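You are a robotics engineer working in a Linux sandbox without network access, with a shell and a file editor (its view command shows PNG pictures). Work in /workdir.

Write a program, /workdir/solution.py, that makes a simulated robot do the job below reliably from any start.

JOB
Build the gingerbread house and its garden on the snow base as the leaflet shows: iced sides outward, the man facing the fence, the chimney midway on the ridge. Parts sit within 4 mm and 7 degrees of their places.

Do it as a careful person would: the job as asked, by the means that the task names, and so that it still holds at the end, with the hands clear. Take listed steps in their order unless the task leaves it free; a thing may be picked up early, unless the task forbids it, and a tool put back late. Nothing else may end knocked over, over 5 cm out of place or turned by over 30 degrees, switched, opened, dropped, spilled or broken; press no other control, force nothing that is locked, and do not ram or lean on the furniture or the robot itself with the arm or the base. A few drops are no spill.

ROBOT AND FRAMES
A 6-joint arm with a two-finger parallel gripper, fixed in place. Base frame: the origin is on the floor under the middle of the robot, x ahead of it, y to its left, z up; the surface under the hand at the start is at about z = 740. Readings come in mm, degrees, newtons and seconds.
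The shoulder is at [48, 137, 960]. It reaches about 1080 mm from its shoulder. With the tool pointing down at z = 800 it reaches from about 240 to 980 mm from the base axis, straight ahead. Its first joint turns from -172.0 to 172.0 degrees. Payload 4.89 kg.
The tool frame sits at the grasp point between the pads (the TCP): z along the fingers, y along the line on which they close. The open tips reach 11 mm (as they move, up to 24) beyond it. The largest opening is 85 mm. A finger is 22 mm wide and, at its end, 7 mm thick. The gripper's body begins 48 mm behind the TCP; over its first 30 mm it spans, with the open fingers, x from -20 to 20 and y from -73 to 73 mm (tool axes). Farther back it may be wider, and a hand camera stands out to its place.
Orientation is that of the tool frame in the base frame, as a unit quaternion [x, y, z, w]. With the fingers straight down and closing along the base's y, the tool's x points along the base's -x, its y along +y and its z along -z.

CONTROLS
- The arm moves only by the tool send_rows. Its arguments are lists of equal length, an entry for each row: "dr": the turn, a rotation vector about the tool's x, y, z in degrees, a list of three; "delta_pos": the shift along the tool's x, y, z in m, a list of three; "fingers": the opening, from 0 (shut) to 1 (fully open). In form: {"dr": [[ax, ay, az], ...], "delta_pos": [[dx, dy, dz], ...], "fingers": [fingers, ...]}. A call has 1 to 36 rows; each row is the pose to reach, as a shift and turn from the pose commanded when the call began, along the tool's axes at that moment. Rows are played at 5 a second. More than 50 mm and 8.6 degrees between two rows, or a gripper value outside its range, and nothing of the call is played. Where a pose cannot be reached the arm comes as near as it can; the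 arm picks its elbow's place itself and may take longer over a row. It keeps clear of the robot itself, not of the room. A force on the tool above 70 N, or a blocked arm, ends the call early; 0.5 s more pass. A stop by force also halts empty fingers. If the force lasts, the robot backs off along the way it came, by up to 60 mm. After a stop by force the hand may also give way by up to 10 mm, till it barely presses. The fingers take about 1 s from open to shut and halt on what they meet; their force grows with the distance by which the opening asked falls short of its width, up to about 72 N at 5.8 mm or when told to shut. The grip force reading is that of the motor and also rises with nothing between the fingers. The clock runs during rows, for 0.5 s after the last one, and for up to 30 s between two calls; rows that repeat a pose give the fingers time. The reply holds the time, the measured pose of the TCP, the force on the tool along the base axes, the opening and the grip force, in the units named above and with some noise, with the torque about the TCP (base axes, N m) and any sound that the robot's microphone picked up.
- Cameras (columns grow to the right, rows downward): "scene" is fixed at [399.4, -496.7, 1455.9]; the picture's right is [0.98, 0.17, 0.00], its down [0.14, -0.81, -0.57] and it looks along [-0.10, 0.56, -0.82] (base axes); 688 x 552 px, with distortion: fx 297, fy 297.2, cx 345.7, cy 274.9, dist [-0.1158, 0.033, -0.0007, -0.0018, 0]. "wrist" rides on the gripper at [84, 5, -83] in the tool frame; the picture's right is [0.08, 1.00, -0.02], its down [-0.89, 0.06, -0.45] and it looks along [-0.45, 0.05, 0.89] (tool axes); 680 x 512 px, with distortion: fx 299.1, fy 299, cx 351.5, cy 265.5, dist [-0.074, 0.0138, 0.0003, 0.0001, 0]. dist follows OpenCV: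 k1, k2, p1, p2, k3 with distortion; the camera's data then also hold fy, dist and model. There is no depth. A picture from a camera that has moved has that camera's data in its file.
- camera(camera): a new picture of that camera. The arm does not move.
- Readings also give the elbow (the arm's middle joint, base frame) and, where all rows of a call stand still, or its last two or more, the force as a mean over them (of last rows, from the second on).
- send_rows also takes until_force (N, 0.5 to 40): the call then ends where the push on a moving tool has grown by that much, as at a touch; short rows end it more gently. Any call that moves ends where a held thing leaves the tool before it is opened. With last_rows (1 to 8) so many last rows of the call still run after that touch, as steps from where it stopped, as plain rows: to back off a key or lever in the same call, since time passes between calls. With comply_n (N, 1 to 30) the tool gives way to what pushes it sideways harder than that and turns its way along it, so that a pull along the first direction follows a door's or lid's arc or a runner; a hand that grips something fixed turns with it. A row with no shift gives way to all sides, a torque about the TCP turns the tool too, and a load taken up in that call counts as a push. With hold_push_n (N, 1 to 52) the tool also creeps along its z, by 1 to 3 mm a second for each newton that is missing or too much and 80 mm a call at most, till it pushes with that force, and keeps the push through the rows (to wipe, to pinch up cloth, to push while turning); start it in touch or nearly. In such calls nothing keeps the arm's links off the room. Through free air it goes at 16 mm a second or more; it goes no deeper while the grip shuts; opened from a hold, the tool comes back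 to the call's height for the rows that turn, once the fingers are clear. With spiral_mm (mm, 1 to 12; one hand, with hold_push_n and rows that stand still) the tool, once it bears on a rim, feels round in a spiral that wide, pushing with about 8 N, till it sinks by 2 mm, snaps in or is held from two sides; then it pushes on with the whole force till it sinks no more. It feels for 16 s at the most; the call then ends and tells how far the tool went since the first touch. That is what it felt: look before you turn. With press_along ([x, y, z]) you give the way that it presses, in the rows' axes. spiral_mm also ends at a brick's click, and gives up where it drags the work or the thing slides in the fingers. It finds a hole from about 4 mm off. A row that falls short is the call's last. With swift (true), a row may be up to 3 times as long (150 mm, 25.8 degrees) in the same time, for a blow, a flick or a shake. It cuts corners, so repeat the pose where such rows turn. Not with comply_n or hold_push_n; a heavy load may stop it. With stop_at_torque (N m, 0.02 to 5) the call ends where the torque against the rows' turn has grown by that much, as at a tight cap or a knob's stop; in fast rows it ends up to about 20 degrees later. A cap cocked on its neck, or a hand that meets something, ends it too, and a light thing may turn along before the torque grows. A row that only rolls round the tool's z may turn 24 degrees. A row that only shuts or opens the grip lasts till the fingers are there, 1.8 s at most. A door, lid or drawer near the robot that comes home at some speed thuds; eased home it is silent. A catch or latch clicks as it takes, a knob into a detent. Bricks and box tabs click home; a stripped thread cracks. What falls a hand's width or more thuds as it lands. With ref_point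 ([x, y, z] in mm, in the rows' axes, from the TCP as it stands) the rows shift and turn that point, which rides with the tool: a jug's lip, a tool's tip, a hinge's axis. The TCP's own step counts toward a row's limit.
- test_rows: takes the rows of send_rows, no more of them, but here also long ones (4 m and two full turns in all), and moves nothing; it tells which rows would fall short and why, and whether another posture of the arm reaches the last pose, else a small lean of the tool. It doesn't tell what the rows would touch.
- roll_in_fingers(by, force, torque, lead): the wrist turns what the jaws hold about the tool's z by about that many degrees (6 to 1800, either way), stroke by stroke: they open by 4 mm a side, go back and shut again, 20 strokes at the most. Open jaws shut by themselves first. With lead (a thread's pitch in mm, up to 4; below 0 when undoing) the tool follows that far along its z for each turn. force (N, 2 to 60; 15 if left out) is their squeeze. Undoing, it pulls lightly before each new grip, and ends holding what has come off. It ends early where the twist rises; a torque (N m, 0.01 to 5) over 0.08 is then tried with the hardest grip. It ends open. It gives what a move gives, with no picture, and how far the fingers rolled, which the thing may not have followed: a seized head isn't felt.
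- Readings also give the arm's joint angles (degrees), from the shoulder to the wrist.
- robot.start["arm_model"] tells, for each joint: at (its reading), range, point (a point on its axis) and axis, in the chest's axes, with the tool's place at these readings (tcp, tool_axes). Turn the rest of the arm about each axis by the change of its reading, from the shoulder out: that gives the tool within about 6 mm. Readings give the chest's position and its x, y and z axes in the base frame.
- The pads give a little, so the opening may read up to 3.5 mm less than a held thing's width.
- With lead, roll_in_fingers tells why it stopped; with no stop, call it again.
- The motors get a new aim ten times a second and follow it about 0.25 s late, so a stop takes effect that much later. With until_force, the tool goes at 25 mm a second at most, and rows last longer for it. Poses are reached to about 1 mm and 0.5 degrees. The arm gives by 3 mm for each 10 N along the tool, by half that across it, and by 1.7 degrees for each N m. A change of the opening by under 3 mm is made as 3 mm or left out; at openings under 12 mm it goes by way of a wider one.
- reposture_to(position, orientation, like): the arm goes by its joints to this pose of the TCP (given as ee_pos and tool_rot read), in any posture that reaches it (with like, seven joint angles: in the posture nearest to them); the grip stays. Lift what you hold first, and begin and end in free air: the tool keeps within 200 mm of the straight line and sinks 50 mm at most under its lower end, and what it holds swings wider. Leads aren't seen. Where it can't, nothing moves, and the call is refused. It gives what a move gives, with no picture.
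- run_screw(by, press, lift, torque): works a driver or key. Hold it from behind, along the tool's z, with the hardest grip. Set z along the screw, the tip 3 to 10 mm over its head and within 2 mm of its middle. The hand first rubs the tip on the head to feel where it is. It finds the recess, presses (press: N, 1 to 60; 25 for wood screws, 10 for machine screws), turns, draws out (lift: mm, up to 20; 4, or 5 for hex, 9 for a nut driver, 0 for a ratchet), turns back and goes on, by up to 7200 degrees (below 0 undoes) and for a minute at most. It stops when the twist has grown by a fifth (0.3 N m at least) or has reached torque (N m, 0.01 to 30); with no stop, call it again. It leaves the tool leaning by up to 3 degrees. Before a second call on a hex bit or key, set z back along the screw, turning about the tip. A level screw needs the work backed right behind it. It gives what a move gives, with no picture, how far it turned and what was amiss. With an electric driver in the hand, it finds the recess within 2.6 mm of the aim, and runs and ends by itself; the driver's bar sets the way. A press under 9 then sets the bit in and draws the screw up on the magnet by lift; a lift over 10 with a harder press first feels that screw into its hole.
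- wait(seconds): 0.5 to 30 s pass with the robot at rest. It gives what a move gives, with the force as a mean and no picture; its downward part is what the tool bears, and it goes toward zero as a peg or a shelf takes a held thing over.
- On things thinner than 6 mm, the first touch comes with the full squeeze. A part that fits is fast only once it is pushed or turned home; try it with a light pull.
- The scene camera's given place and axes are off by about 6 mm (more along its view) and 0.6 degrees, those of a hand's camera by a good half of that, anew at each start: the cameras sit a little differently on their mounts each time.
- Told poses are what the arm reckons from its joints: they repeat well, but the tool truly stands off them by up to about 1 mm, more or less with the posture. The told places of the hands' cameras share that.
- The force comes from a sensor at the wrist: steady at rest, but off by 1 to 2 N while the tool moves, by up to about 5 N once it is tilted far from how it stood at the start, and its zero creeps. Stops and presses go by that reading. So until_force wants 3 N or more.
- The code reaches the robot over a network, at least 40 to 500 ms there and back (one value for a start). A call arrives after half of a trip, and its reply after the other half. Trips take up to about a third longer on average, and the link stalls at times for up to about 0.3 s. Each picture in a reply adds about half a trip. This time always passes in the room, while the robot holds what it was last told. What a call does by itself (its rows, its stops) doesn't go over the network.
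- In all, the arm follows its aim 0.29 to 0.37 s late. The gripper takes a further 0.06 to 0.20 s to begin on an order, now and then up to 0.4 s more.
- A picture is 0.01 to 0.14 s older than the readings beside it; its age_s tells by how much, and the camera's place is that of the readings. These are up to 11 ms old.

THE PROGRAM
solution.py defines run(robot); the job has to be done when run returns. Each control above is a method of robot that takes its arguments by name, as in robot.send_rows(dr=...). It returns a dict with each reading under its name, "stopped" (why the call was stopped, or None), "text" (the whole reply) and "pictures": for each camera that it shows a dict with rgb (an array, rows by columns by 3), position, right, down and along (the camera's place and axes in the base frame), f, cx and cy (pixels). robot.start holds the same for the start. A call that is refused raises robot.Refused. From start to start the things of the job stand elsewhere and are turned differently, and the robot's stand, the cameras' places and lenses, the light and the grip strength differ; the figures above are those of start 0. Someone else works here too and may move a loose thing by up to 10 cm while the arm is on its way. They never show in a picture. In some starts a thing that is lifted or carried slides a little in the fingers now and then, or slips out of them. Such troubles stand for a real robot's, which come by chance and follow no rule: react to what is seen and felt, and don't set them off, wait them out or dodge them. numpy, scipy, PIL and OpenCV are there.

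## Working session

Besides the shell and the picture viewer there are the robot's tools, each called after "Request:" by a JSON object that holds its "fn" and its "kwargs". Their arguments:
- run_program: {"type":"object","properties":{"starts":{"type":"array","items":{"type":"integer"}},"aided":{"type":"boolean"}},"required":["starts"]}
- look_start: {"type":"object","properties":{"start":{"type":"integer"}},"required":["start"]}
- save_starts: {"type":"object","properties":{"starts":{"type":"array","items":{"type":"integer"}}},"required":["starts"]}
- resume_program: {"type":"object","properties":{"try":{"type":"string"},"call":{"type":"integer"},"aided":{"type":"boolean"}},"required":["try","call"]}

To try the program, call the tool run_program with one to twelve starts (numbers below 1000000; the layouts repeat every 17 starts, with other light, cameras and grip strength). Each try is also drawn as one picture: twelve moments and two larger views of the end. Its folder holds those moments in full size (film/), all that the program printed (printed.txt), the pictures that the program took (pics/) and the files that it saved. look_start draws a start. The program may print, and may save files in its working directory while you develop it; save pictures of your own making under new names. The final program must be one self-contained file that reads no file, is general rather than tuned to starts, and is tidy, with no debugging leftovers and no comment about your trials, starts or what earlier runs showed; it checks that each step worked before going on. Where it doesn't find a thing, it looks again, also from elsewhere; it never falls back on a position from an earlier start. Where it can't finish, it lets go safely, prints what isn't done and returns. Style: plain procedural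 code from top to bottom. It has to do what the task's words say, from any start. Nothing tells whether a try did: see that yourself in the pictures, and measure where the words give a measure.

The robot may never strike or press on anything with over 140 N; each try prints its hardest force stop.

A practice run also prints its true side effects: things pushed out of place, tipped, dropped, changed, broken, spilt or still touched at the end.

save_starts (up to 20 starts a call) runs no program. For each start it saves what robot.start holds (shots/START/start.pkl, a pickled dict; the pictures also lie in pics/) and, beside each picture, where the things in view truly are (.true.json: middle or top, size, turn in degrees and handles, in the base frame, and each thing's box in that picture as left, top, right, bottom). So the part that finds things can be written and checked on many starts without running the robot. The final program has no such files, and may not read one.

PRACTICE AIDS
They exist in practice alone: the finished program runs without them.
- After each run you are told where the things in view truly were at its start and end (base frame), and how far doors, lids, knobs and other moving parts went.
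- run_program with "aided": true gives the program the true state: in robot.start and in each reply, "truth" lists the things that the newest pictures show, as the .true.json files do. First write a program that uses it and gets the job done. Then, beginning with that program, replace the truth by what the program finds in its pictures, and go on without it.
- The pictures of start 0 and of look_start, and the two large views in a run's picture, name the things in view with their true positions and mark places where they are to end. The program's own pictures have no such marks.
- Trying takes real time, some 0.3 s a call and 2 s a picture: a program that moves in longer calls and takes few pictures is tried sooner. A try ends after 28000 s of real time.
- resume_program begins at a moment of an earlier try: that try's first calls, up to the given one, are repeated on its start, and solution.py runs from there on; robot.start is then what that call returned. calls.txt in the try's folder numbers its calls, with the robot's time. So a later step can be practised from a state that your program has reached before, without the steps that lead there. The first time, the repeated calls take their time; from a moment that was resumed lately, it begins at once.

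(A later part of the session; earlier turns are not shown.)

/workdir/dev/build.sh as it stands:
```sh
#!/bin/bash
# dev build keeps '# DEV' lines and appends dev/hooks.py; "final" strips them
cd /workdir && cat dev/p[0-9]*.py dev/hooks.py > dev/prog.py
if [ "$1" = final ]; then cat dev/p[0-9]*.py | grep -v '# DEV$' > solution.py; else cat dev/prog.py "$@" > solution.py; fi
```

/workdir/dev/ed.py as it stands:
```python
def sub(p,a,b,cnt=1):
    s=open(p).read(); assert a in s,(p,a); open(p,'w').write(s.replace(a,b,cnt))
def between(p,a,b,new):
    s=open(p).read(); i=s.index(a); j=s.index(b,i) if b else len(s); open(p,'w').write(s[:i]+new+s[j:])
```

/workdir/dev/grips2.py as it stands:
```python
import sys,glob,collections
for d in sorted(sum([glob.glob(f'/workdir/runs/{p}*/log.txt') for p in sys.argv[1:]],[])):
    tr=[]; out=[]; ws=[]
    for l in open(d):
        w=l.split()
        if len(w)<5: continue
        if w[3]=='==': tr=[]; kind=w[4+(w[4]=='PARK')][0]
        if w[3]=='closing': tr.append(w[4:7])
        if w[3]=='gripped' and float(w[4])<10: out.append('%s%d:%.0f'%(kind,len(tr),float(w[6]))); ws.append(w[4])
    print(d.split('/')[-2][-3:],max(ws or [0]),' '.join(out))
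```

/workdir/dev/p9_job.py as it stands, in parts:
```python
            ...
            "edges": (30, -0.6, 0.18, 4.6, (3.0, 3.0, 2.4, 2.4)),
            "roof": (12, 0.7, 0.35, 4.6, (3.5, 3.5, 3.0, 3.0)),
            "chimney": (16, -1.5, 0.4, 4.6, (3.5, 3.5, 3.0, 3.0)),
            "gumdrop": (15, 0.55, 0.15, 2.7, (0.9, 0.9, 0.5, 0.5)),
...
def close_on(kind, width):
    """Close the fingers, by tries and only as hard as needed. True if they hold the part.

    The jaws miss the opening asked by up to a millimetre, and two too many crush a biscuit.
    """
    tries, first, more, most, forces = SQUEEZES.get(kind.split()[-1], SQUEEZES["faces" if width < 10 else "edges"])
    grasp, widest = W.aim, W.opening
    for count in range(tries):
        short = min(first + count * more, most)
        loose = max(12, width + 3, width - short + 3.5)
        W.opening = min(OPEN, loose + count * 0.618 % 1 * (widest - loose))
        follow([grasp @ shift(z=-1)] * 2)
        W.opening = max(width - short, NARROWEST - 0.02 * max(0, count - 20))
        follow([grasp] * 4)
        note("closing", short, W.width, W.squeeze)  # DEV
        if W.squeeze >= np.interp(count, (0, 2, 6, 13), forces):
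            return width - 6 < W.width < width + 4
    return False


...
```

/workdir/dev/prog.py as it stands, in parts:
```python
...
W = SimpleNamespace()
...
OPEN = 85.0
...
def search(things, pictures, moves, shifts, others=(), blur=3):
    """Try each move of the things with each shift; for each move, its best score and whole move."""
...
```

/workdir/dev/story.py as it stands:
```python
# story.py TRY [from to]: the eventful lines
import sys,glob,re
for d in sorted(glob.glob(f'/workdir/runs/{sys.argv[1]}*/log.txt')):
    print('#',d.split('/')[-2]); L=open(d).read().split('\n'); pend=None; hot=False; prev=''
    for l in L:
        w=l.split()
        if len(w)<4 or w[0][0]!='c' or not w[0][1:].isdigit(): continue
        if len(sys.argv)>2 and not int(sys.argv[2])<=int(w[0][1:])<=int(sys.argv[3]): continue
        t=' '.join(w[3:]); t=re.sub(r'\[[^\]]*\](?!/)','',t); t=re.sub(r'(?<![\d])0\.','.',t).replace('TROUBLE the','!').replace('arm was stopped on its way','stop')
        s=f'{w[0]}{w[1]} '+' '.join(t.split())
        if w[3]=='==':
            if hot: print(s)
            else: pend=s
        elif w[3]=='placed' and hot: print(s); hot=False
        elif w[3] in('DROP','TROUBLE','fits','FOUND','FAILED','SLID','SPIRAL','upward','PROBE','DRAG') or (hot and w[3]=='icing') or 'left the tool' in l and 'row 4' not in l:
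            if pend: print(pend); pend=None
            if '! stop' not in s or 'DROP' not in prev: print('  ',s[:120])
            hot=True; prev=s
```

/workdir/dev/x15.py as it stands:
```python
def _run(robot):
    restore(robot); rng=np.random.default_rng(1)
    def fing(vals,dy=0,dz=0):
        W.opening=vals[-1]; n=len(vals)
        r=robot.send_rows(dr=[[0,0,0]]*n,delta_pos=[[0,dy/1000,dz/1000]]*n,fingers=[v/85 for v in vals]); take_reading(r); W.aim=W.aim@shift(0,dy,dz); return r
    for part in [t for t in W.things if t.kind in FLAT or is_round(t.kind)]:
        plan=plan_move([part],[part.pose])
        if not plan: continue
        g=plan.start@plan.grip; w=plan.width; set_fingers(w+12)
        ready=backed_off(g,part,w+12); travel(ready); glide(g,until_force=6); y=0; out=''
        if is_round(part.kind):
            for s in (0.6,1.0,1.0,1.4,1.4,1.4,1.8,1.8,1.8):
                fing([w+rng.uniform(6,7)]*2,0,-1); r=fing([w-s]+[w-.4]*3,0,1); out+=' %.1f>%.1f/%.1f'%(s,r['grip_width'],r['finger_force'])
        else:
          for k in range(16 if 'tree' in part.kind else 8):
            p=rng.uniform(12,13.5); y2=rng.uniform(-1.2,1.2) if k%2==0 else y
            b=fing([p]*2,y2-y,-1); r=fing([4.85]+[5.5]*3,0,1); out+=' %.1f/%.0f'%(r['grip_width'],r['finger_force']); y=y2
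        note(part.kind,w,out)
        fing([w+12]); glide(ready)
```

Request:
{"fn": "run_program", "kwargs": {"starts": [239,240,241,242,243,244,245,246], "aided": true}}

```text
start 239: the program ran to its end; ended at 1110 s after 631 calls; force stops 0; side effects: house roof0 broken; picture: runs/035_start239/film.png
truly, at the start (base frame, mm): snow base middle [624.0, 298.0, 740.0], turned -89.0 degrees; window gable middle [774.0, 505.0, 790.0], turned 66.0 degrees; door gable middle [742.0, 519.0, 790.0], turned 66.0 degrees; side wall middle [709.0, 534.0, 768.0], turned 66.0 degrees; roof panel middle [454.0, 531.0, 741.0], turned -173.0 degrees; lower tree half middle [775.0, 94.0, 769.0], turned -89.0 degrees; upper tree half middle [778.0, 9.0, 768.0], turned -88.0 degrees; biscuit fence middle [703.0, 91.0, 755.0], turned 92.0 degrees; cake pop middle [448.0, -171.0, 738.0], turned 131.0 degrees; side wall middle [677.0, 548.0, 768.0], turned 66.0 degrees; roof panel middle [567.0, 4.0, 741.0], turned -82.0 degrees; lower tree half middle [739.0, 92.0, 769.0], turned 91.0 degrees; upper tree half middle [742.0, 8.0, 768.0], turned -88.0 degrees; biscuit fence middle [668.0, 90.0, 755.0], turned 92.0 degrees; cake pop middle [871.0, -24.0, 738.0], turned 167.0 degrees; gingerbread man middle [706.0, 7.0, 769.0], turned 92.0 degrees
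truly, at the end (base frame, mm): snow base middle [624.0, 298.0, 740.0], turned -89.0 degrees; window gable middle [720.0, 299.0, 792.0], turned 91.0 degrees; door gable middle [617.0, 298.0, 792.0], turned -89.0 degrees; side wall middle [669.0, 250.0, 770.0], turned 1.0 degrees; roof panel middle [538.0, 612.0, 741.0], turned 52.0 degrees; biscuit fence middle [703.0, 91.0, 755.0], turned 92.0 degrees; side wall middle [668.0, 346.0, 770.0], turned -179.0 degrees; roof panel middle [668.0, 336.0, 829.0], turned -179.0 degrees; biscuit chimney middle [663.0, 734.0, 751.0], turned 158.0 degrees; red gumdrop middle [439.0, -42.0, 743.0], turned -35.0 degrees; yellow gumdrop middle [491.0, 38.0, 743.0], turned -41.0 degrees; wall rack middle [725.0, 526.0, 738.0], turned -114.0 degrees
Trying again, as the arm was stopped on its way.
Trying again, as the arm was stopped on its way.
Trying again, as the fingers did not get hold of the roof.
Trying again, as the roof lies otherwise than it seemed.
Trying again, as the fingers did not get hold of the roof.
Trying again, as the roof lies otherwise than it seemed.
Trying again, as the fingers did not get hold of the roof.
Trying again, as the fingers did not get hold of the roof.
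Trying again, as the roof lies otherwise than it seemed.
Trying again, as the fingers did not get hold of the roof.
Trying again, as the roof lies otherwise than it seemed.
Trying again, as the roof did not go into its place.
Trying again, as the roof lies otherwise than it seemed.
Not in place: roof, chimney, lower tree, lower tree, upper tree, upper tree, purple gumdrop, yellow gumdrop, red gumdrop, pop, pop, man, fence, fence
real 1146 cpu 103 troubles 13

start 240: the program ran to its end; ended at 1660 s after 1097 calls; force stops 0; side effects: house roof0 broken; picture: runs/035_start240/film.png
truly, at the start (base frame, mm): snow base middle [586.0, 346.0, 750.0], turned -70.0 degrees; window gable middle [704.0, 642.0, 807.0], turned -82.0 degrees; door gable middle [743.0, 648.0, 807.0], turned -82.0 degrees; side wall middle [664.0, 637.0, 781.0], turned 98.0 degrees; roof panel middle [529.0, 635.0, 752.0], turned -84.0 degrees; lower tree half middle [767.0, 148.0, 782.0], turned 94.0 degrees; upper tree half middle [774.0, 54.0, 781.0], turned -86.0 degrees; biscuit fence middle [687.0, 142.0, 768.0], turned 94.0 degrees; cake pop middle [569.0, 33.0, 748.0], turned 156.0 degrees; side wall middle [625.0, 631.0, 781.0], turned 98.0 degrees; roof panel middle [424.0, 62.0, 752.0], turned -34.0 degrees; lower tree half middle [727.0, 145.0, 782.0], turned 94.0 degrees; upper tree half middle [734.0, 51.0, 781.0], turned -86.0 degrees; biscuit fence middle [647.0, 139.0, 768.0], turned 94.0 degrees; cake pop middle [547.0, -63.0, 748.0], turned 22.0 degrees; gingerbread man middle [694.0, 47.0, 783.0], turned 94.0 degrees
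truly, at the end (base frame, mm): snow base middle [586.0, 345.0, 750.0], turned -70.0 degrees; window gable middle [688.0, 382.0, 809.0], turned 110.0 degrees; door gable middle [579.0, 342.0, 809.0], turned -70.0 degrees; side wall middle [652.0, 312.0, 783.0], turned 20.0 degrees; roof panel middle [411.0, 569.0, 752.0], turned 103.0 degrees; lower tree half middle [767.0, 148.0, 782.0], turned 94.0 degrees; upper tree half middle [774.0, 54.0, 781.0], turned -86.0 degrees; biscuit fence middle [687.0, 142.0, 768.0], turned 94.0 degrees; cake pop middle [569.0, 33.0, 748.0], turned 156.0 degrees; side wall middle [615.0, 413.0, 783.0], turned -160.0 degrees; roof panel middle [424.0, 62.0, 752.0], turned -34.0 degrees; lower tree half middle [727.0, 145.0, 782.0], turned 94.0 degrees; upper tree half middle [734.0, 51.0, 781.0], turned -86.0 degrees; biscuit fence middle [647.0, 139.0, 768.0], turned 94.0 degrees; cake pop middle [547.0, -63.0, 748.0], turned 22.0 degrees; gingerbread man middle [694.0, 47.0, 783.0], turned 94.0 degrees
Trying again, as the arm was stopped on its way.
Trying again, as the roof did not go into its place.
Trying again, as the roof did not go into its place.
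Trying again, as the roof did not go into its place.
Trying again, as the roof did not go into its place.
Trying again, as the fingers did not get hold of the roof.
Trying again, as the roof did not go into its place.
Trying again, as the roof did not go into its place.
Trying again, as the fingers did not get hold of the roof.
Trying again, as the roof did not go into its place.
Trying again, as the fingers did not get hold of the roof.
Not in place: roof, roof, chimney, lower tree, lower tree, upper tree, upper tree, purple gumdrop, yellow gumdrop, red gumdrop, pop, pop, man, fence, fence
real 1835 cpu 78 troubles 11

start 241: the program ran to its end; ended at 2358 s after 1092 calls; force stops 0; side effects: none; picture: runs/035_start241/film.png
truly, at the start (base frame, mm): snow base middle [635.0, 328.0, 749.0], turned -52.0 degrees; window gable middle [587.0, 611.0, 801.0], turned 142.0 degrees; door gable middle [565.0, 582.0, 801.0], turned 142.0 degrees; side wall middle [542.0, 554.0, 778.0], turned 142.0 degrees; roof panel middle [383.0, 448.0, 751.0], turned -75.0 degrees; lower tree half middle [874.0, 244.0, 779.0], turned 130.0 degrees; upper tree half middle [927.0, 177.0, 778.0], turned -52.0 degrees; biscuit fence middle [817.0, 200.0, 765.0], turned 128.0 degrees; cake pop middle [701.0, -58.0, 748.0], turned 79.0 degrees; side wall middle [520.0, 525.0, 778.0], turned 142.0 degrees; roof panel middle [735.0, 104.0, 751.0], turned -42.0 degrees; lower tree half middle [846.0, 222.0, 779.0], turned 128.0 degrees; upper tree half middle [899.0, 154.0, 778.0], turned -52.0 degrees; biscuit fence middle [789.0, 177.0, 765.0], turned 128.0 degrees; cake pop middle [837.0, 19.0, 748.0], turned -32.0 degrees; gingerbread man middle [870.0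, 132.0, 779.0], turned 128.0 degrees
truly, at the end (base frame, mm): snow base middle [635.0, 329.0, 749.0], turned -52.0 degrees; window gable middle [712.0, 390.0, 802.0], turned 128.0 degrees; door gable middle [630.0, 325.0, 802.0], turned -52.0 degrees; side wall middle [701.0, 318.0, 779.0], turned 38.0 degrees; roof panel middle [647.0, 387.0, 840.0], turned -142.0 degrees; lower tree half middle [611.0, 38.0, 743.0], turned -30.0 degrees; upper tree half middle [928.0, 177.0, 778.0], turned -52.0 degrees; biscuit fence middle [818.0, 199.0, 765.0], turned 128.0 degrees; cake pop middle [701.0, -58.0, 748.0], turned 79.0 degrees; side wall middle [641.0, 396.0, 779.0], turned -142.0 degrees; roof panel middle [696.0, 328.0, 840.0], turned 38.0 degrees; lower tree half middle [607.0, 438.0, 780.0], turned 128.0 degrees; upper tree half middle [900.0, 154.0, 778.0], turned -51.0 degrees; biscuit fence middle [790.0, 176.0, 765.0], turned 128.0 degrees; cake pop middle [837.0, 19.0, 748.0], turned -32.0 degrees; gingerbread man middle [872.0, 132.0, 779.0], turned 128.0 degrees
Trying again, as the arm was stopped on its way.
Trying again, as the arm was stopped on its way.
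Trying again, as the arm was stopped on its way.
Trying again, as the fingers did not get hold of the lower tree.
Trying again, as the arm was stopped on its way.
Not in place: lower tree, upper tree, upper tree, purple gumdrop, yellow gumdrop, red gumdrop, pop, pop, man, fence, fence
real 2483 cpu 397 troubles 6

start 242: the program ran to its end; ended at 2120 s after 1217 calls; force stops 0; side effects: house roof1 was dropped, not set down; picture: runs/035_start242/film.png
truly, at the start (base frame, mm): snow base middle [720.0, 235.0, 745.0], turned -86.0 degrees; window gable middle [848.0, 526.0, 802.0], turned 79.0 degrees; door gable middle [887.0, 519.0, 802.0], turned 79.0 degrees; side wall middle [809.0, 534.0, 777.0], turned 79.0 degrees; roof panel middle [646.0, 499.0, 748.0], turned -108.0 degrees; lower tree half middle [890.0, 19.0, 778.0], turned 91.0 degrees; upper tree half middle [890.0, -75.0, 777.0], turned -89.0 degrees; biscuit fence middle [810.0, 18.0, 763.0], turned 91.0 degrees; cake pop middle [516.0, 14.0, 744.0], turned -176.0 degrees; side wall middle [770.0, 542.0, 777.0], turned 79.0 degrees; roof panel middle [671.0, -44.0, 748.0], turned -70.0 degrees; lower tree half middle [850.0, 18.0, 778.0], turned 91.0 degrees; upper tree half middle [851.0, -76.0, 777.0], turned -89.0 degrees; biscuit fence middle [771.0, 18.0, 763.0], turned 91.0 degrees; cake pop middle [870.0, -147.0, 751.0], turned 18.0 degrees; gingerbread man middle [811.0, -76.0, 779.0], turned 91.0 degrees
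truly, at the end (base frame, mm): snow base middle [720.0, 234.0, 745.0], turned -86.0 degrees; window gable middle [827.0, 241.0, 804.0], turned 94.0 degrees; door gable middle [718.0, 232.0, 816.0], turned -86.0 degrees; side wall middle [774.0, 184.0, 779.0], turned 4.0 degrees; roof panel middle [561.0, -102.0, 748.0], turned 33.0 degrees; lower tree half middle [890.0, 19.0, 778.0], turned 91.0 degrees; upper tree half middle [890.0, -75.0, 777.0], turned -89.0 degrees; biscuit fence middle [810.0, 18.0, 763.0], turned 91.0 degrees; cake pop middle [516.0, 14.0, 744.0], turned -176.0 degrees; side wall middle [767.0, 292.0, 779.0], turned -176.0 degrees; roof panel middle [779.0, 351.0, 766.0], turned 178.0 degrees; lower tree half middle [850.0, 18.0, 778.0], turned 91.0 degrees; upper tree half middle [851.0, -76.0, 777.0], turned -89.0 degrees; biscuit fence middle [771.0, 18.0, 763.0], turned 91.0 degrees; cake pop middle [870.0, -147.0, 751.0], turned 18.0 degrees; gingerbread man middle [811.0, -76.0, 779.0], turned 91.0 degrees
Trying again, as the arm was stopped on its way.
Trying again, as the roof did not go into its place.
Trying again, as the roof did not go into its place.
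Trying again, as the roof did not go into its place.
Trying again, as the arm was stopped on its way.
Trying again, as the roof did not go into its place.
Trying again, as the arm was stopped on its way.
Trying again, as the roof did not go into its place.
Trying again, as the roof did not go into its place.
Trying again, as the roof did not go into its place.
Trying again, as the roof did not go into its place.
Not in place: roof, roof, chimney, lower tree, lower tree, upper tree, upper tree, purple gumdrop, yellow gumdrop, red gumdrop, pop, pop, man, fence, fence
real 2799 cpu 123 troubles 11

start 243: the program ran to its end; ended at 3912 s after 1800 calls; force stops 0; side effects: none; picture: runs/035_start243/film.png
truly, at the start (base frame, mm): snow base middle [686.0, 308.0, 751.0], turned -93.0 degrees; window gable middle [746.0, 599.0, 808.0], turned -83.0 degrees; door gable middle [786.0, 603.0, 808.0], turned -83.0 degrees; side wall middle [706.0, 594.0, 782.0], turned 97.0 degrees; roof panel middle [658.0, 741.0, 753.0], turned 174.0 degrees; lower tree half middle [782.0, 88.0, 783.0], turned 86.0 degrees; upper tree half middle [775.0, -6.0, 782.0], turned -94.0 degrees; biscuit fence middle [702.0, 95.0, 769.0], turned 86.0 degrees; cake pop middle [741.0, -126.0, 749.0], turned -120.0 degrees; side wall middle [667.0, 589.0, 782.0], turned 97.0 degrees; roof panel middle [463.0, 72.0, 753.0], turned -15.0 degrees; lower tree half middle [742.0, 91.0, 783.0], turned 85.0 degrees; upper tree half middle [735.0, -3.0, 782.0], turned -94.0 degrees; biscuit fence middle [662.0, 98.0, 769.0], turned 86.0 degrees; cake pop middle [810.0, 24.0, 757.0], turned 63.0 degrees; gingerbread man middle [695.0, 0.0, 784.0], turned 86.0 degrees
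truly, at the end (base frame, mm): snow base middle [686.0, 308.0, 751.0], turned -93.0 degrees; window gable middle [795.0, 303.0, 810.0], turned 87.0 degrees; door gable middle [679.0, 308.0, 810.0], turned -93.0 degrees; side wall middle [734.0, 251.0, 784.0], turned -3.0 degrees; roof panel middle [735.0, 263.0, 851.0], turned -3.0 degrees; lower tree half middle [742.0, 419.0, 785.0], turned -93.0 degrees; upper tree half middle [732.0, 192.0, 803.0], turned -3.0 degrees; biscuit fence middle [582.0, 374.0, 771.0], turned 87.0 degrees; cake pop middle [637.0, 356.0, 782.0], turned 76.0 degrees; roof panel middle [738.0, 348.0, 851.0], turned 177.0 degrees; lower tree half middle [731.0, 192.0, 785.0], turned -93.0 degrees; upper tree half middle [742.0, 419.0, 803.0], turned -3.0 degrees; biscuit fence middle [576.0, 252.0, 771.0], turned -93.0 degrees; cake pop middle [636.0, 416.0, 782.0], turned 113.0 degrees; gingerbread man middle [627.0, 218.0, 786.0], turned -93.0 degrees; biscuit chimney middle [737.0, 306.0, 892.0], turned -93.0 degrees
Trying again, as the arm was stopped on its way.
Trying again, as the arm was stopped on its way.
Trying again, as the arm was stopped on its way.
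Trying again, as the fingers did not get hold of the upper tree.
The house and its garden are built.
real 4007 cpu 464 troubles 11

start 244: the program ran to its end; ended at 1172 s after 455 calls; force stops 0; side effects: none; picture: runs/035_start244/film.png
truly, at the start (base frame, mm): snow base middle [607.0, 214.0, 743.0], turned -175.0 degrees; window gable middle [812.0, 446.0, 799.0], turned 83.0 degrees; door gable middle [774.0, 451.0, 799.0], turned 83.0 degrees; side wall middle [736.0, 456.0, 774.0], turned 83.0 degrees; roof panel middle [584.0, 457.0, 746.0], turned -92.0 degrees; lower tree half middle [775.0, -57.0, 775.0], turned 87.0 degrees; upper tree half middle [771.0, -148.0, 774.0], turned -93.0 degrees; biscuit fence middle [698.0, -53.0, 761.0], turned 87.0 degrees; cake pop middle [579.0, 35.0, 742.0], turned -118.0 degrees; side wall middle [697.0, 461.0, 774.0], turned 83.0 degrees; roof panel middle [583.0, -67.0, 746.0], turned -94.0 degrees; lower tree half middle [737.0, -55.0, 775.0], turned 87.0 degrees; upper tree half middle [733.0, -147.0, 774.0], turned -93.0 degrees; biscuit fence middle [659.0, -52.0, 761.0], turned 87.0 degrees; cake pop middle [347.0, 102.0, 742.0], turned 4.0 degrees; gingerbread man middle [694.0, -145.0, 776.0], turned 87.0 degrees
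truly, at the end (base frame, mm): snow base middle [607.0, 214.0, 743.0], turned -175.0 degrees; window gable middle [638.0, 127.0, 813.0], turned 10.0 degrees; door gable middle [774.0, 451.0, 799.0], turned 83.0 degrees; side wall middle [736.0, 456.0, 774.0], turned 83.0 degrees; roof panel middle [584.0, 457.0, 746.0], turned -92.0 degrees; lower tree half middle [775.0, -57.0, 775.0], turned 87.0 degrees; upper tree half middle [771.0, -148.0, 774.0], turned -93.0 degrees; biscuit fence middle [698.0, -53.0, 761.0], turned 87.0 degrees; cake pop middle [372.0, 242.0, 742.0], turned -12.0 degrees; side wall middle [697.0, 461.0, 774.0], turned 83.0 degrees; roof panel middle [583.0, -67.0, 746.0], turned -94.0 degrees; lower tree half middle [737.0, -55.0, 775.0], turned 87.0 degrees; upper tree half middle [733.0, -147.0, 774.0], turned -93.0 degrees; biscuit fence middle [659.0, -52.0, 761.0], turned 87.0 degrees; cake pop middle [347.0, 102.0, 742.0], turned 4.0 degrees; gingerbread man middle [694.0, -145.0, 776.0], turned 87.0 degrees
Trying again, as the arm was stopped on its way.
Trying again, as the window gable is not where it was.
Trying again, as the window gable is not where it was.
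Trying again, as the window gable is not where it was.
Trying again, as the window gable is not where it was.
Trying again, as the window gable is not where it was.
Trying again, as the window gable is not where it was.
Trying again, as the window gable is not where it was.
Trying again, as the window gable is not where it was.
Trying again, as the window gable is not where it was.
Not in place: window gable, side wall, side wall, door gable, roof, roof, chimney, lower tree, lower tree, upper tree, upper tree, purple gumdrop, yellow gumdrop, red gumdrop, pop, pop, man, fence, fence
real 1272 cpu 285 troubles 10

start 245: the program ran to its end; ended at 2057 s after 1022 calls; force stops 0; side effects: house roof1 broken; picture: runs/035_start245/film.png
truly, at the start (base frame, mm): snow base middle [618.0, 459.0, 748.0], turned -99.0 degrees; window gable middle [677.0, 765.0, 802.0], turned 110.0 degrees; door gable middle [713.0, 778.0, 802.0], turned 110.0 degrees; side wall middle [642.0, 753.0, 778.0], turned 110.0 degrees; roof panel middle [288.0, 652.0, 750.0], turned -83.0 degrees; lower tree half middle [750.0, 219.0, 779.0], turned 106.0 degrees; upper tree half middle [774.0, 132.0, 778.0], turned -74.0 degrees; biscuit fence middle [677.0, 198.0, 765.0], turned 106.0 degrees; cake pop middle [370.0, 520.0, 747.0], turned 33.0 degrees; side wall middle [606.0, 740.0, 778.0], turned 110.0 degrees; roof panel middle [521.0, 140.0, 750.0], turned 180.0 degrees; lower tree half middle [714.0, 208.0, 779.0], turned 106.0 degrees; upper tree half middle [738.0, 122.0, 778.0], turned -74.0 degrees; biscuit fence middle [641.0, 188.0, 765.0], turned 106.0 degrees; cake pop middle [408.0, 368.0, 747.0], turned 13.0 degrees; gingerbread man middle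 [701.0, 112.0, 780.0], turned 106.0 degrees
truly, at the end (base frame, mm): snow base middle [622.0, 458.0, 748.0], turned -98.0 degrees; window gable middle [723.0, 443.0, 804.0], turned 82.0 degrees; door gable middle [615.0, 460.0, 804.0], turned -98.0 degrees; side wall middle [661.0, 404.0, 786.0], turned -8.0 degrees; roof panel middle [674.0, 491.0, 843.0], turned 171.0 degrees; upper tree half middle [774.0, 132.0, 778.0], turned -74.0 degrees; cake pop middle [370.0, 520.0, 747.0], turned 33.0 degrees; side wall middle [676.0, 502.0, 780.0], turned 172.0 degrees; roof panel middle [663.0, 411.0, 845.0], turned -10.0 degrees; upper tree half middle [738.0, 122.0, 778.0], turned -74.0 degrees; cake pop middle [408.0, 368.0, 747.0], turned 13.0 degrees; gingerbread man middle [701.0, 112.0, 780.0], turned 106.0 degrees; biscuit chimney middle [578.0, 646.0, 756.0], turned 174.0 degrees; yellow gumdrop middle [756.0, 29.0, 751.0], turned 124.0 degrees; wall rack middle [660.0, 759.0, 747.0], turned -70.0 degrees
Trying again, as the arm was stopped on its way.
Trying again, as the arm was stopped on its way.
Trying again, as the arm was stopped on its way.
Trying again, as the chimney is lost.
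Trying again, as the chimney is lost.
Trying again, as the chimney is lost.
Trying again, as the chimney is lost.
Trying again, as the chimney is lost.
Trying again, as the chimney is lost.
Trying again, as the chimney is lost.
Trying again, as the chimney is lost.
Trying again, as the chimney is lost.
Not in place: chimney, lower tree, lower tree, upper tree, upper tree, purple gumdrop, yellow gumdrop, red gumdrop, pop, pop, man, fence, fence
real 2109 cpu 287 troubles 12

start 246: the program ran to its end; ended at 2148 s after 920 calls; force stops 0; side effects: none; picture: runs/035_start246/film.png
truly, at the start (base frame, mm): snow base middle [773.0, -389.0, 749.0], turned -133.0 degrees; window gable middle [974.0, -254.0, 805.0], turned -135.0 degrees; door gable middle [1002.0, -282.0, 805.0], turned -135.0 degrees; side wall middle [946.0, -226.0, 780.0], turned 45.0 degrees; roof panel middle [665.0, -136.0, 751.0], turned 122.0 degrees; lower tree half middle [702.0, -653.0, 781.0], turned 40.0 degrees; upper tree half middle [631.0, -713.0, 780.0], turned -140.0 degrees; biscuit fence middle [651.0, -593.0, 767.0], turned 40.0 degrees; cake pop middle [536.0, -323.0, 748.0], turned 169.0 degrees; side wall middle [918.0, -199.0, 780.0], turned 45.0 degrees; roof panel middle [509.0, -522.0, 751.0], turned -120.0 degrees; lower tree half middle [677.0, -623.0, 781.0], turned -140.0 degrees; upper tree half middle [605.0, -683.0, 780.0], turned -140.0 degrees; biscuit fence middle [626.0, -563.0, 767.0], turned 40.0 degrees; cake pop middle [403.0, -545.0, 748.0], turned -78.0 degrees; gingerbread man middle [580.0, -653.0, 782.0], turned 40.0 degrees
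truly, at the end (base frame, mm): snow base middle [774.0, -390.0, 749.0], turned -132.0 degrees; window gable middle [853.0, -462.0, 807.0], turned 48.0 degrees; door gable middle [768.0, -385.0, 807.0], turned -132.0 degrees; side wall middle [775.0, -463.0, 782.0], turned -43.0 degrees; roof panel middle [782.0, -454.0, 848.0], turned -42.0 degrees; lower tree half middle [735.0, -506.0, 783.0], turned 48.0 degrees; upper tree half middle [736.0, -506.0, 801.0], turned -42.0 degrees; biscuit fence middle [738.0, -273.0, 774.0], turned 48.0 degrees; cake pop middle [803.0, -277.0, 780.0], turned 77.0 degrees; side wall middle [847.0, -384.0, 782.0], turned 138.0 degrees; roof panel middle [838.0, -392.0, 848.0], turned 138.0 degrees; lower tree half middle [886.0, -341.0, 783.0], turned 48.0 degrees; upper tree half middle [885.0, -341.0, 801.0], turned 138.0 degrees; biscuit fence middle [655.0, -363.0, 769.0], turned 48.0 degrees; cake pop middle [769.0, -325.0, 780.0], turned 60.0 degrees; gingerbread man middle [673.0, -421.0, 784.0], turned -132.0 degrees
Trying again, as the arm was stopped on its way.
Trying again, as the arm was stopped on its way.
Trying again, as the roof did not come up.
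Trying again, as the roof slipped out.
Trying again, as the arm was stopped on its way.
The house and its garden are built.
real 2204 cpu 202 troubles 5
```

```bash
cd /workdir
python3 dev/story.py 035_start240 0 420 | grep -v "PROBE" | cut -c1-90; awk '{c=substr($1,2)+0} (c>=150&&c<=420)' runs/035_start240/log.txt | grep -A100 "== roof" | grep -v " ease \|check base\|check .*rack" | head -48| cut -c1-125 | cut -d' ' -f1,2,4- | uniq -f2
```

```text
# 035_start240
c120p45 == side wall 2.92 7.37
   c133p47 DROP side wall 14 22 209.34
   c160p57 fits (-.09 .08 -.00 .00 .00 .00 .09 .08 .43 .62 -.50 .51)
   c168p61 FOUND side wall .62 T[1.4 1.0 -.7]/-0
   c174p63 icing side wall -2.84
   c174p63 upward -.62 1.00
c174p63 == side wall 6.95 7.37
c199p69 placed side wall .75 2.12 2.69 T[.2 -.6 -.8]/-0
c227p75 == roof 2.80 23.15
   c332p80 ! roof did not go into its place
c338p81 == roof 2.80 23.15
c227 p75 == roof 2.80 [0.0 -4.7 10.8] [0.0 -0.3 -51.9] [-14.7 -37.5 23.3] 23.15
c232 p77 check roof 0.61 [0.5 0.2 -0.3 0.3 0.1 0.1]
c232 p77 before T[0.4 0.8 0.7]/-1
c236 p77 closing 0.70 22.70 1.80
c238 p77 closing 1.05 22.40 2.80
c240 p77 REPLY stopped in row 4: the held thing left the tool; the commanded pose is  {} [-0.2 -0.1 0.0]
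c240 p77 closing 1.40 24.00 1.70
c242 p77 closing 1.75 22.10 0.10
c244 p77 closing 2.10 20.80 0.20
c246 p77 closing 2.45 20.80 0.10
c248 p77 closing 2.80 20.80 0.10
c250 p77 closing 3.15 20.00 0.20
c252 p77 closing 3.50 20.00 0.10
c254 p77 closing 3.85 19.20 2.40
c256 p77 closing 4.20 19.50 1.20
c258 p77 closing 4.55 19.20 3.20
c258 p77 gripped 23.15 19.20 3.20 [-0.5 -0.1 -0.4 -0.3 0.0 -0.1]
c262 p78 in hand 19.20 3.40 T[-0.0 1.1 1.1]/-1
c262 p78 regrip 0.72 [-0.2 0.5 -0.2 -0.2 0.3 -0.1] T[0.2 1.6 1.0]/-1
c283 p78 left [-0.1 -0.7 6.6 0.0 -0.0 -0.2] [-1.7 2.4 -0.4]
c286 p79 in hand 19.20 4.00 T[-0.2 1.0 1.3]/-1
c286 p79 regrip 0.71 [0.1 0.3 -0.7 -0.1 0.1 0.0] T[-0.3 1.3 0.6]/-1
c307 p79 left [0.7 -0.7 7.1 -0.0 -0.2 0.3] [-1.5 2.5 -0.3]
c310 p80 in hand 19.20 3.50 T[0.0 2.0 1.1]/-1
c310 p80 regrip 0.68 [0.3 -0.2 -0.0 0.0 0.2 -0.1] T[-0.2 1.8 1.1]/-1
c331 p80 left [-0.4 -0.2 6.9 -0.0 0.2 -0.2] [-1.7 1.8 0.2]
c332 p80 TROUBLE the roof did not go into its place
c334 p81 in hand 19.20 2.70 T[-0.2 1.3 2.0]/1
c334 p81 regrip 0.71 [-0.0 -0.1 -0.9 0.1 0.3 0.2] T[-0.3 1.2 1.1]/1
c336 p81 left [0.4 -0.4 -1.9 0.3 -0.1 0.0] [-0.2 1.2 -0.4]
c338 p81 == roof 2.80 [0.0 -4.7 10.8] [-0.0 -0.0 123.3] [-14.6 -37.6 23.2] 23.15
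c342 p83 check roof 0.43 [-0.1 4.7 -0.7 0.0 -0.2 0.1]
c342 p83 before T[-0.3 -4.2 0.9]/-0
c346 p83 closing 0.70 22.10 0.20
c348 p83 closing 1.05 22.10 0.00
c350 p83 closing 1.40 22.10 0.00
c352 p83 closing 1.75 21.10 0.10
c354 p83 closing 2.10 21.10 0.00
c356 p83 closing 2.45 21.10 0.10
c358 p83 closing 2.80 20.00 0.20
c360 p83 closing 3.15 20.00 0.10
c362 p83 closing 3.50 20.00 0.10
c364 p83 closing 3.85 19.50 1.50
c366 p83 closing 4.20 19.50 1.10
c368 p83 closing 4.55 19.20 3.60
c368 p83 gripped 23.15 19.20 3.60 [-0.0 0.2 -0.7 -0.2 -0.2 0.2]
c372 p84 in hand 19.20 2.40 T[0.5 1.0 1.0]/-1
c372 p84 regrip 0.72 [0.6 0.4 -0.3 -0.1 0.3 0.2] T[-0.1 1.4 0.8]/-0
```

```bash
cd /workdir && cat > dev/ladder.py <<'E'
# ladder.py RUN kindword: closing tries (short:dent/force)
import glob,sys,re
for d in sorted(glob.glob(f'/workdir/runs/{sys.argv[1]}*/log.txt')):
    out=[];k=None;cur=[]
    for l in open(d):
        w=l.split()
        if len(w)<5: continue
        if w[3]=='==':
            k=sys.argv[2] in l; cur=[]; width=float(w[-1]) if w[4]!='PARK' else float(re.search(r'(\S+) \[',l)[1])
        elif k and w[3]=='closing': cur.append('%.1f/%.1f'%(width-float(w[5]),float(w[6])))
        elif k and 'left the tool' in l and 'row 4' in l: cur.append('!')
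        elif k and w[3] in('gripped','blocked'): out.append(' '.join(cur if len(cur)<7 else cur[:4]+['..%d..'%len(cur)]+cur[-2:]))
    print(d.split('/')[-2][9:],' | '.join(out[:int(sys.argv[3]) if len(sys.argv)>3 else 3]).replace('0.','.'))
E
python3 dev/ladder.py '03[25]' roof; python3 dev/ladder.py '03[25]' chimney 1
```

```text
219 .0/1.0 .4/4.0 | .0/1.7 .4/4.6
221 .3/2.0 .3/2.6 .9/1.9 .3/3.2 .3/5.0 | -.0/.8 .3/2.2 .3/2.8 .9/4.8
222 .3/1.4 .3/3.0 .3/3.2 .3/7.1 | .3/1.8 .3/2.7 .3/3.4 .3/4.3
223 .3/2.8 .3/1.4 .8/2.8 .8/3.8 | .3/2.0 .3/.9 .8/3.5
235 .2/.8 .2/3.5 | .2/1.8 .2/4.1
236 .2/.2 .2/2.5 .2/2.6 .2/3.8 | .2/1.2 .2/2.3 .2/3.2 .2/3.8
237 .9/2.4 .1/1.7 .9/4.8 | .1/2.1 .1/1.8 .9/5.0 | .1/1.3 .9/4.5
238 -.0/1.8 .3/4.3 | .3/1.6 .9/4.8
239 .1/.8 .5/3.3 ! -.5/1.2 ..13.. 4.2/2.1 4.2/1.1 | .1/.4 .5/2.6 1.1/4.9 | 1.1/.1 1.1/.0 1.1/.1 2.3/.0 ..12.. 3.9/.5 4.5/2.9
240 .4/1.8 .8/2.8 ! -.9/1.7 ..13.. 3.6/1.2 3.9/3.2 | 1.0/.2 1.0/.0 1.0/.0 2.0/.1 ..12.. 3.6/1.1 3.9/3.6 | 1.0/.0 1.0/.0 1.0/.0 2.0/.1 ..12.. 3.6/.9 3.9/3.2
241 .2/.7 .5/1.7 .5/1.9 .5/2.5 .9/4.5 | .2/.7 .5/1.2 .5/1.9 .5/2.4 .9/3.9 | .5/1.6 .2/.9 ! -.1/2.1 .2/2.9 .5/3.8
242 .1/1.4 .3/2.2 .3/2.1 .3/2.9 1.1/6.1 | .1/1.6 .3/1.9 .3/2.1 .3/2.9 1.1/5.8 | .1/1.5 .3/2.5 .3/2.6 .3/3.1 1.1/5.7
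243 .0/.7 .5/2.7 .5/3.7 | .0/2.3 .5/3.1 .5/4.2
244 
245 .1/.9 .1/2.7 .8/3.3 ! ..9.. 1.8/2.7 1.8/4.5 | .1/1.9 .1/1.2 ! -3.6/1.9 ..8.. 1.8/2.3 1.8/3.0 | .8/.1 .8/.1 1.5/.1 1.5/.0 ..7.. 1.8/3.1 1.8/3.8
246 .4/3.5 | .1/2.1 .9/3.6 | .4/2.0 .4/1.5 .9/4.4
219 -1.8/.7 -1.8/1.0 -1.5/3.4 -1.5/5.0
221 -1.6/.1 -1.6/.0 -1.3/2.2 -1.0/23.0
222 -2.0/.1 -.8/.1 -.8/.1 -.4/1.5 ..7.. -.4/2.0 -.4/3.6
223 -1.7/1.2 -1.7/.5 -1.7/3.3 -1.2/4.5
235 -1.7/.0 -1.3/2.2 -1.3/1.1 -1.3/3.4
236 -1.9/.4 -1.9/.3 -1.9/3.0 -1.9/3.4
237 -1.9/2.4 -1.9/1.5 -1.9/5.0
238 -1.6/.0 -1.3/3.3 -1.3/1.9 -1.3/5.0
239 
240 
241 -2.0/.2 -.6/.0 -.6/.1 -.6/.1 ..9.. .0/2.4 .0/3.7
242 
243 -1.6/.4 -1.6/.4 -1.6/3.1 -1.6/3.9
244 
245 -1.8/.1 -1.5/1.2 -1.5/2.9 -1.5/3.4
246 -1.6/1.7 -1.6/1.0 -1.6/4.7
```

```bash
cd /workdir && python3 dev/grips2.py 035 | cut -c1-200; python3 dev/ladder.py '0[23][70]' roof 4 | grep -c '!'; for s in 241 244; do python3 dev/story.py 035_start$s | grep -v "PROBE\|fits\|icing" | cut -c1-80 | head -$([ $s = 244 ] && echo 9 || echo 60) | tail -$([ $s = 244 ] && echo 9 || echo 24); done
```

```text
239 6.56 w3:6 w3:7 s2:6 s5:5 d1:6 d1:4
240 7.37 w3:4 s3:4 s1:5 s1:5 d3:4
241 6.69 w3:4 s5:4 s5:4 s3:4 s5:4 d3:4 l13:3 l10:3 l9:3
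242 7.30 w14:2 s10:3 s11:3 d16:2
243 7.39 w6:3 s5:4 s1:5 s1:4 d5:3 d2:4 d7:3 l1:4 l1:6 u1:4 u3:4 m1:5 m8:4 f6:3 f5:4 f5:3 f1:4 f5:4 f4:4 f7:3
244 7.14 w5:4
245 6.98 w4:5 s4:4 s5:4 s6:5 d4:4 d4:4
246 7.26 w2:5 s3:5 s3:4 s2:5 d2:5 l3:6 l1:10 u2:12 u1:11 m1:5 f3:4 f2:6
0
   c620p151 FOUND lower tree .51 T[1.0 -.1 .8]/0
c620p151 == lower tree 1.61 5.74
c662p157 placed lower tree .54 1.93 .27 T[.5 .4 -.2]/-0
c662p157 == PARK lower tree None 7.75 5.74
   c725p174 FOUND lower tree .46 T[.9 -.2 2.1]/-0
c725p174 == PARK lower tree figure rack 12.83 43.02
   c794p176 ! fingers did not get hold of the lower tree
c794p176 == PARK lower tree None 15.23 43.02
   c845p178 REPLY stopped in row 14: the held thing left the tool; the commanded
   c845p178 ! stop
   c880p192 FOUND lower tree .45 T[.3 -.6 1.9]/-0
   c880p192 DRAG lower tree 20.00 -20.00
   c914p206 FOUND lower tree .45 T[.7 -.5 1.6]/-0
   c914p206 DRAG lower tree .00 -20.00
   c948p220 FOUND lower tree .49 T[1.0 -.5 2.4]/-0
   c948p220 DRAG lower tree -20.00 .00
   c982p234 FOUND lower tree .50 T[.8 -.4 2.0]/0
   c982p234 DRAG lower tree 20.00 .00
   c1016p248 FOUND lower tree .48 T[1.0 -.5 2.2]/-0
   c1016p248 DRAG lower tree -20.00 .00
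   c1050p262 FOUND lower tree .37 T[.5 -.6 1.9]/-0
   c1050p262 DRAG lower tree 20.00 .00
   c1084p276 FOUND lower tree .49 T[-.0 -.7 1.9]/-0
   c1084p276 DRAG lower tree -20.00 .00
# 035_start244
c83p36 == window gable 3.49 7.14
   c104p38 DROP window gable 12 17 153.89
   c139p52 FOUND window gable .52 T[-.0 -.4 2.0]/-0
c143p54 == window gable 2.93 7.14
   c148p56 ! window gable is not where it was
   c177p70 FOUND window gable .61 T[-.3 .6 1.5]/-1
c181p72 == window gable 2.93 7.14
   c186p74 ! window gable is not where it wasTraceback (most recent call last):
  File "/workdir/dev/ladder.py", line 9, in <module>
    k=sys.argv[2] in l; cur=[]; width=float(w[-1]) if w[4]!='PARK' else float(re.search(r'(\S+) \[',l)[1])
                                      ~~~~~^^^^^^^
ValueError: could not convert string to float: '-99.6]'
```

```bash
cd /workdir && python3 - <<'E'
import sys; sys.path.insert(0,'dev')
from ed import sub,between
p='dev/p9_job.py'
sub(p,"    grasp, widest = W.aim, W.opening\n","    grasp, play = W.aim, W.opening - 12 if width < 10 else 1.5\n")
sub(p,"""        loose = max(12, width + 3, width - short + 3.5)
        W.opening = min(OPEN, loose + count * 0.618 % 1 * (widest - loose))
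""","""        W.opening = min(OPEN, max(12, width + 3, width - short + 3.5) + count * 0.618 % 1 * play)
""")
sub(p,'"roof": (12, 0.7, 0.35, 4.6, (3.5, 3.5, 3.0, 3.0))','"roof": (20, 0.7, 0.2, 4.6, (2.8, 2.5, 2.2, 2.0))')
sub(p,'"chimney": (16, -1.5, 0.4, 4.6, (3.5, 3.5, 3.0, 3.0))','"chimney": (20, -1.5, 0.3, 4.6, (2.8, 2.8, 2.4, 2.0))')
E
dev/build.sh; grep -E "^c14[0-8] " runs/035_start244/log.txt | cut -c1-110; for s in 242 243 246; do echo "# $s"; grep -E " (==|left|SLID|placed|TROUBLE not)" runs/035_start$s/log.txt | awk -v s=$s '/ == /{on=(s==242)?($5=="door"):($5=="fence"||$5=="man")} on' | sed -E 's/ t[0-9]+ / /; s/(left \[\S+ \S+ \S+).*/\1]/; s/(== \w+).*/\1/; s/^c[0-9]+ p[0-9]+ (left|SLID)/\1/' | tr '\n' ' ' | sed 's/ \(c[0-9]* p[0-9]* ==\)/\n\1/g; s/left //g; s/0\././g' | cut -c1-420; echo; done
```

```text
c143 p54 t340 check window gable 0.53 [-0.2 -3.0 0.4 -1.5 -0.1 -0.4]
c143 p54 t340 icing window gable -3.00
c143 p54 t340 == window gable 2.93 [0.0 0.0 79.3] [-0.3 1.1 -11.3] [0.0 -0.1 -7.1] 7.14
c148 p56 t350 check window gable 0.25 [0.1 -0.4 -0.1 -0.2 0.0 0.1]
c148 p56 t350 TROUBLE the window gable is not where it was
# 242
c208 p51 == door
c291 p69 == door [-.3 .2 8.4] [.6 .2 -3.3] SLID -2.30 [-.3 .3 -.2] c337 p75 placed door gable .39 3.24 .90 T[.7 5.6 12.1]/10 

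# 243
c1248 p291 == man [-.2 .6 11.2] [-.5 .3 -1.1] SLID -.15 [.9 -.4 2.1] c1278 p297 placed man .26 18.67 29.24 T[23.7 .0 -8.0]/65 c1286 p301 placed man .23 18.17 3.21 T[22.7 -.0 -7.6]/65 c1286 p301 TROUBLE not seen home
c1318 p317 == man [-.3 .0 -.6] c1356 p323 placed man .52 .34 .59 T[.8 .5 -.7]/-0
c1356 p323 == fence [-1.0 .9 -.9] c1391 p329 placed fence .53 4.83 9.27 T[-1.7 1.1 4.2]/9 c1399 p333 placed fence .54 4.53 6.09 T[-1.5 1.1 3.6]/9 c1399 p333 TROUBLE not seen home
c1427 p347 == fence [-.0 .1 -3.3] c1459 p353 placed fence .65 1.10 .36 T[.1 .7 -.2]/-0
c1459 p353 == fence [.4 .5 1.7] c1492 p359 placed fence .57 5.45 8.50 T[3.1 -.4 4.4]/9 c1500 p363 placed fence .47 3.98 3.85 T[2.5 1.0 3.8]/9 c1508 p367 placed chimney .55 1.01 1.56 T? c1508 p367 placed upper tree .61 1.41 .38 T[.9 .2 -1.0]/-0 c1508 p367 placed upper tree .76 2.15 1.03 T[-1.4 -.1 -.2]/-0 c1508 p367 placed purple gumdrop .70 3.57 .86 T? c1508 p367 placed yellow gumdrop .77 2.17 .25 T? c1508 p367 place
c1544 p385 == fence [-.5 -.1 1.7] c1568 p391 placed fence .52 5.47 9.31 T[-2.5 1.2 4.1]/9 c1576 p395 placed fence .55 4.58 6.79 T[-2.1 1.4 3.6]/9 c1576 p395 TROUBLE not seen home
c1604 p409 == fence [.8 .2 2.7] c1636 p415 placed fence .62 4.19 6.76 T[2.4 1.4 4.1]/9 c1644 p419 placed fence .46 3.88 3.25 T[2.8 1.3 3.8]/9 c1652 p423 placed chimney .54 .68 1.67 T? c1652 p423 placed upper tree .61 1.03 .56 T[.7 -.7 -.4]/-0 c1652 p423 placed upper tree .71 2.35 .85 T[-1.5 -.2 -.3]/-0 c1652 p423 placed purple gumdrop .74 1.68 .49 T? c1652 p423 placed yellow gumdrop .78 2.19 .58 T? c1652 p423 placed 
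c1688 p441 == fence [1.1 -.3 2.4] c1718 p447 placed fence .55 5.27 9.21 T[2.7 -.8 3.9]/9 c1726 p451 placed fence .66 4.82 7.19 T[2.1 -1.1 3.8]/9 c1726 p451 TROUBLE not seen home
c1754 p465 == fence [.1 .1 -1.6] c1790 p471 placed fence .60 1.02 1.93 T[-.1 1.3 -.0]/-0 c1798 p475 placed chimney .57 1.04 1.99 T? c1798 p475 placed upper tree .61 1.00 .69 T[.9 -1.0 -.3]/-0 c1798 p475 placed upper tree .74 2.67 .92 T[-1.7 .1 -.6]/-0 c1798 p475 placed purple gumdrop .74 3.22 .69 T? c1798 p475 placed yellow gumdrop .79 1.79 .45 T? c1798 p475 placed red gumdrop .62 2.10 .34 T? c1798 p475 placed pop .4

# 246
c816 p188 == man [.1 .9 -1.0] c840 p194 placed man .54 .67 .35 T[.2 1.0 -.7]/-0
c840 p194 == fence [-.5 .0 .9] c868 p200 placed fence .46 4.39 9.29 T[-2.3 1.2 4.9]/9 c876 p204 placed fence .40 3.88 4.48 T[-3.0 .8 4.3]/9
c876 p204 == fence [.1 .7 -1.4] c902 p210 placed fence .59 1.30 1.29 T[-1.3 .6 -.4]/-0 c910 p214 placed chimney .63 .28 2.77 T? c910 p214 placed upper tree .67 1.65 1.54 T[-.6 -.0 -.4]/-0 c910 p214 placed upper tree .63 1.80 .27 T[.1 1.6 -.0]/-0 c910 p214 placed purple gumdrop .76 .71 .72 T? c910 p214 placed yellow gumdrop .77 1.46 .72 T? c910 p214 placed red gumdrop .63 .88 .12 T? c910 p214 placed pop .24 17.85 26.0
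```

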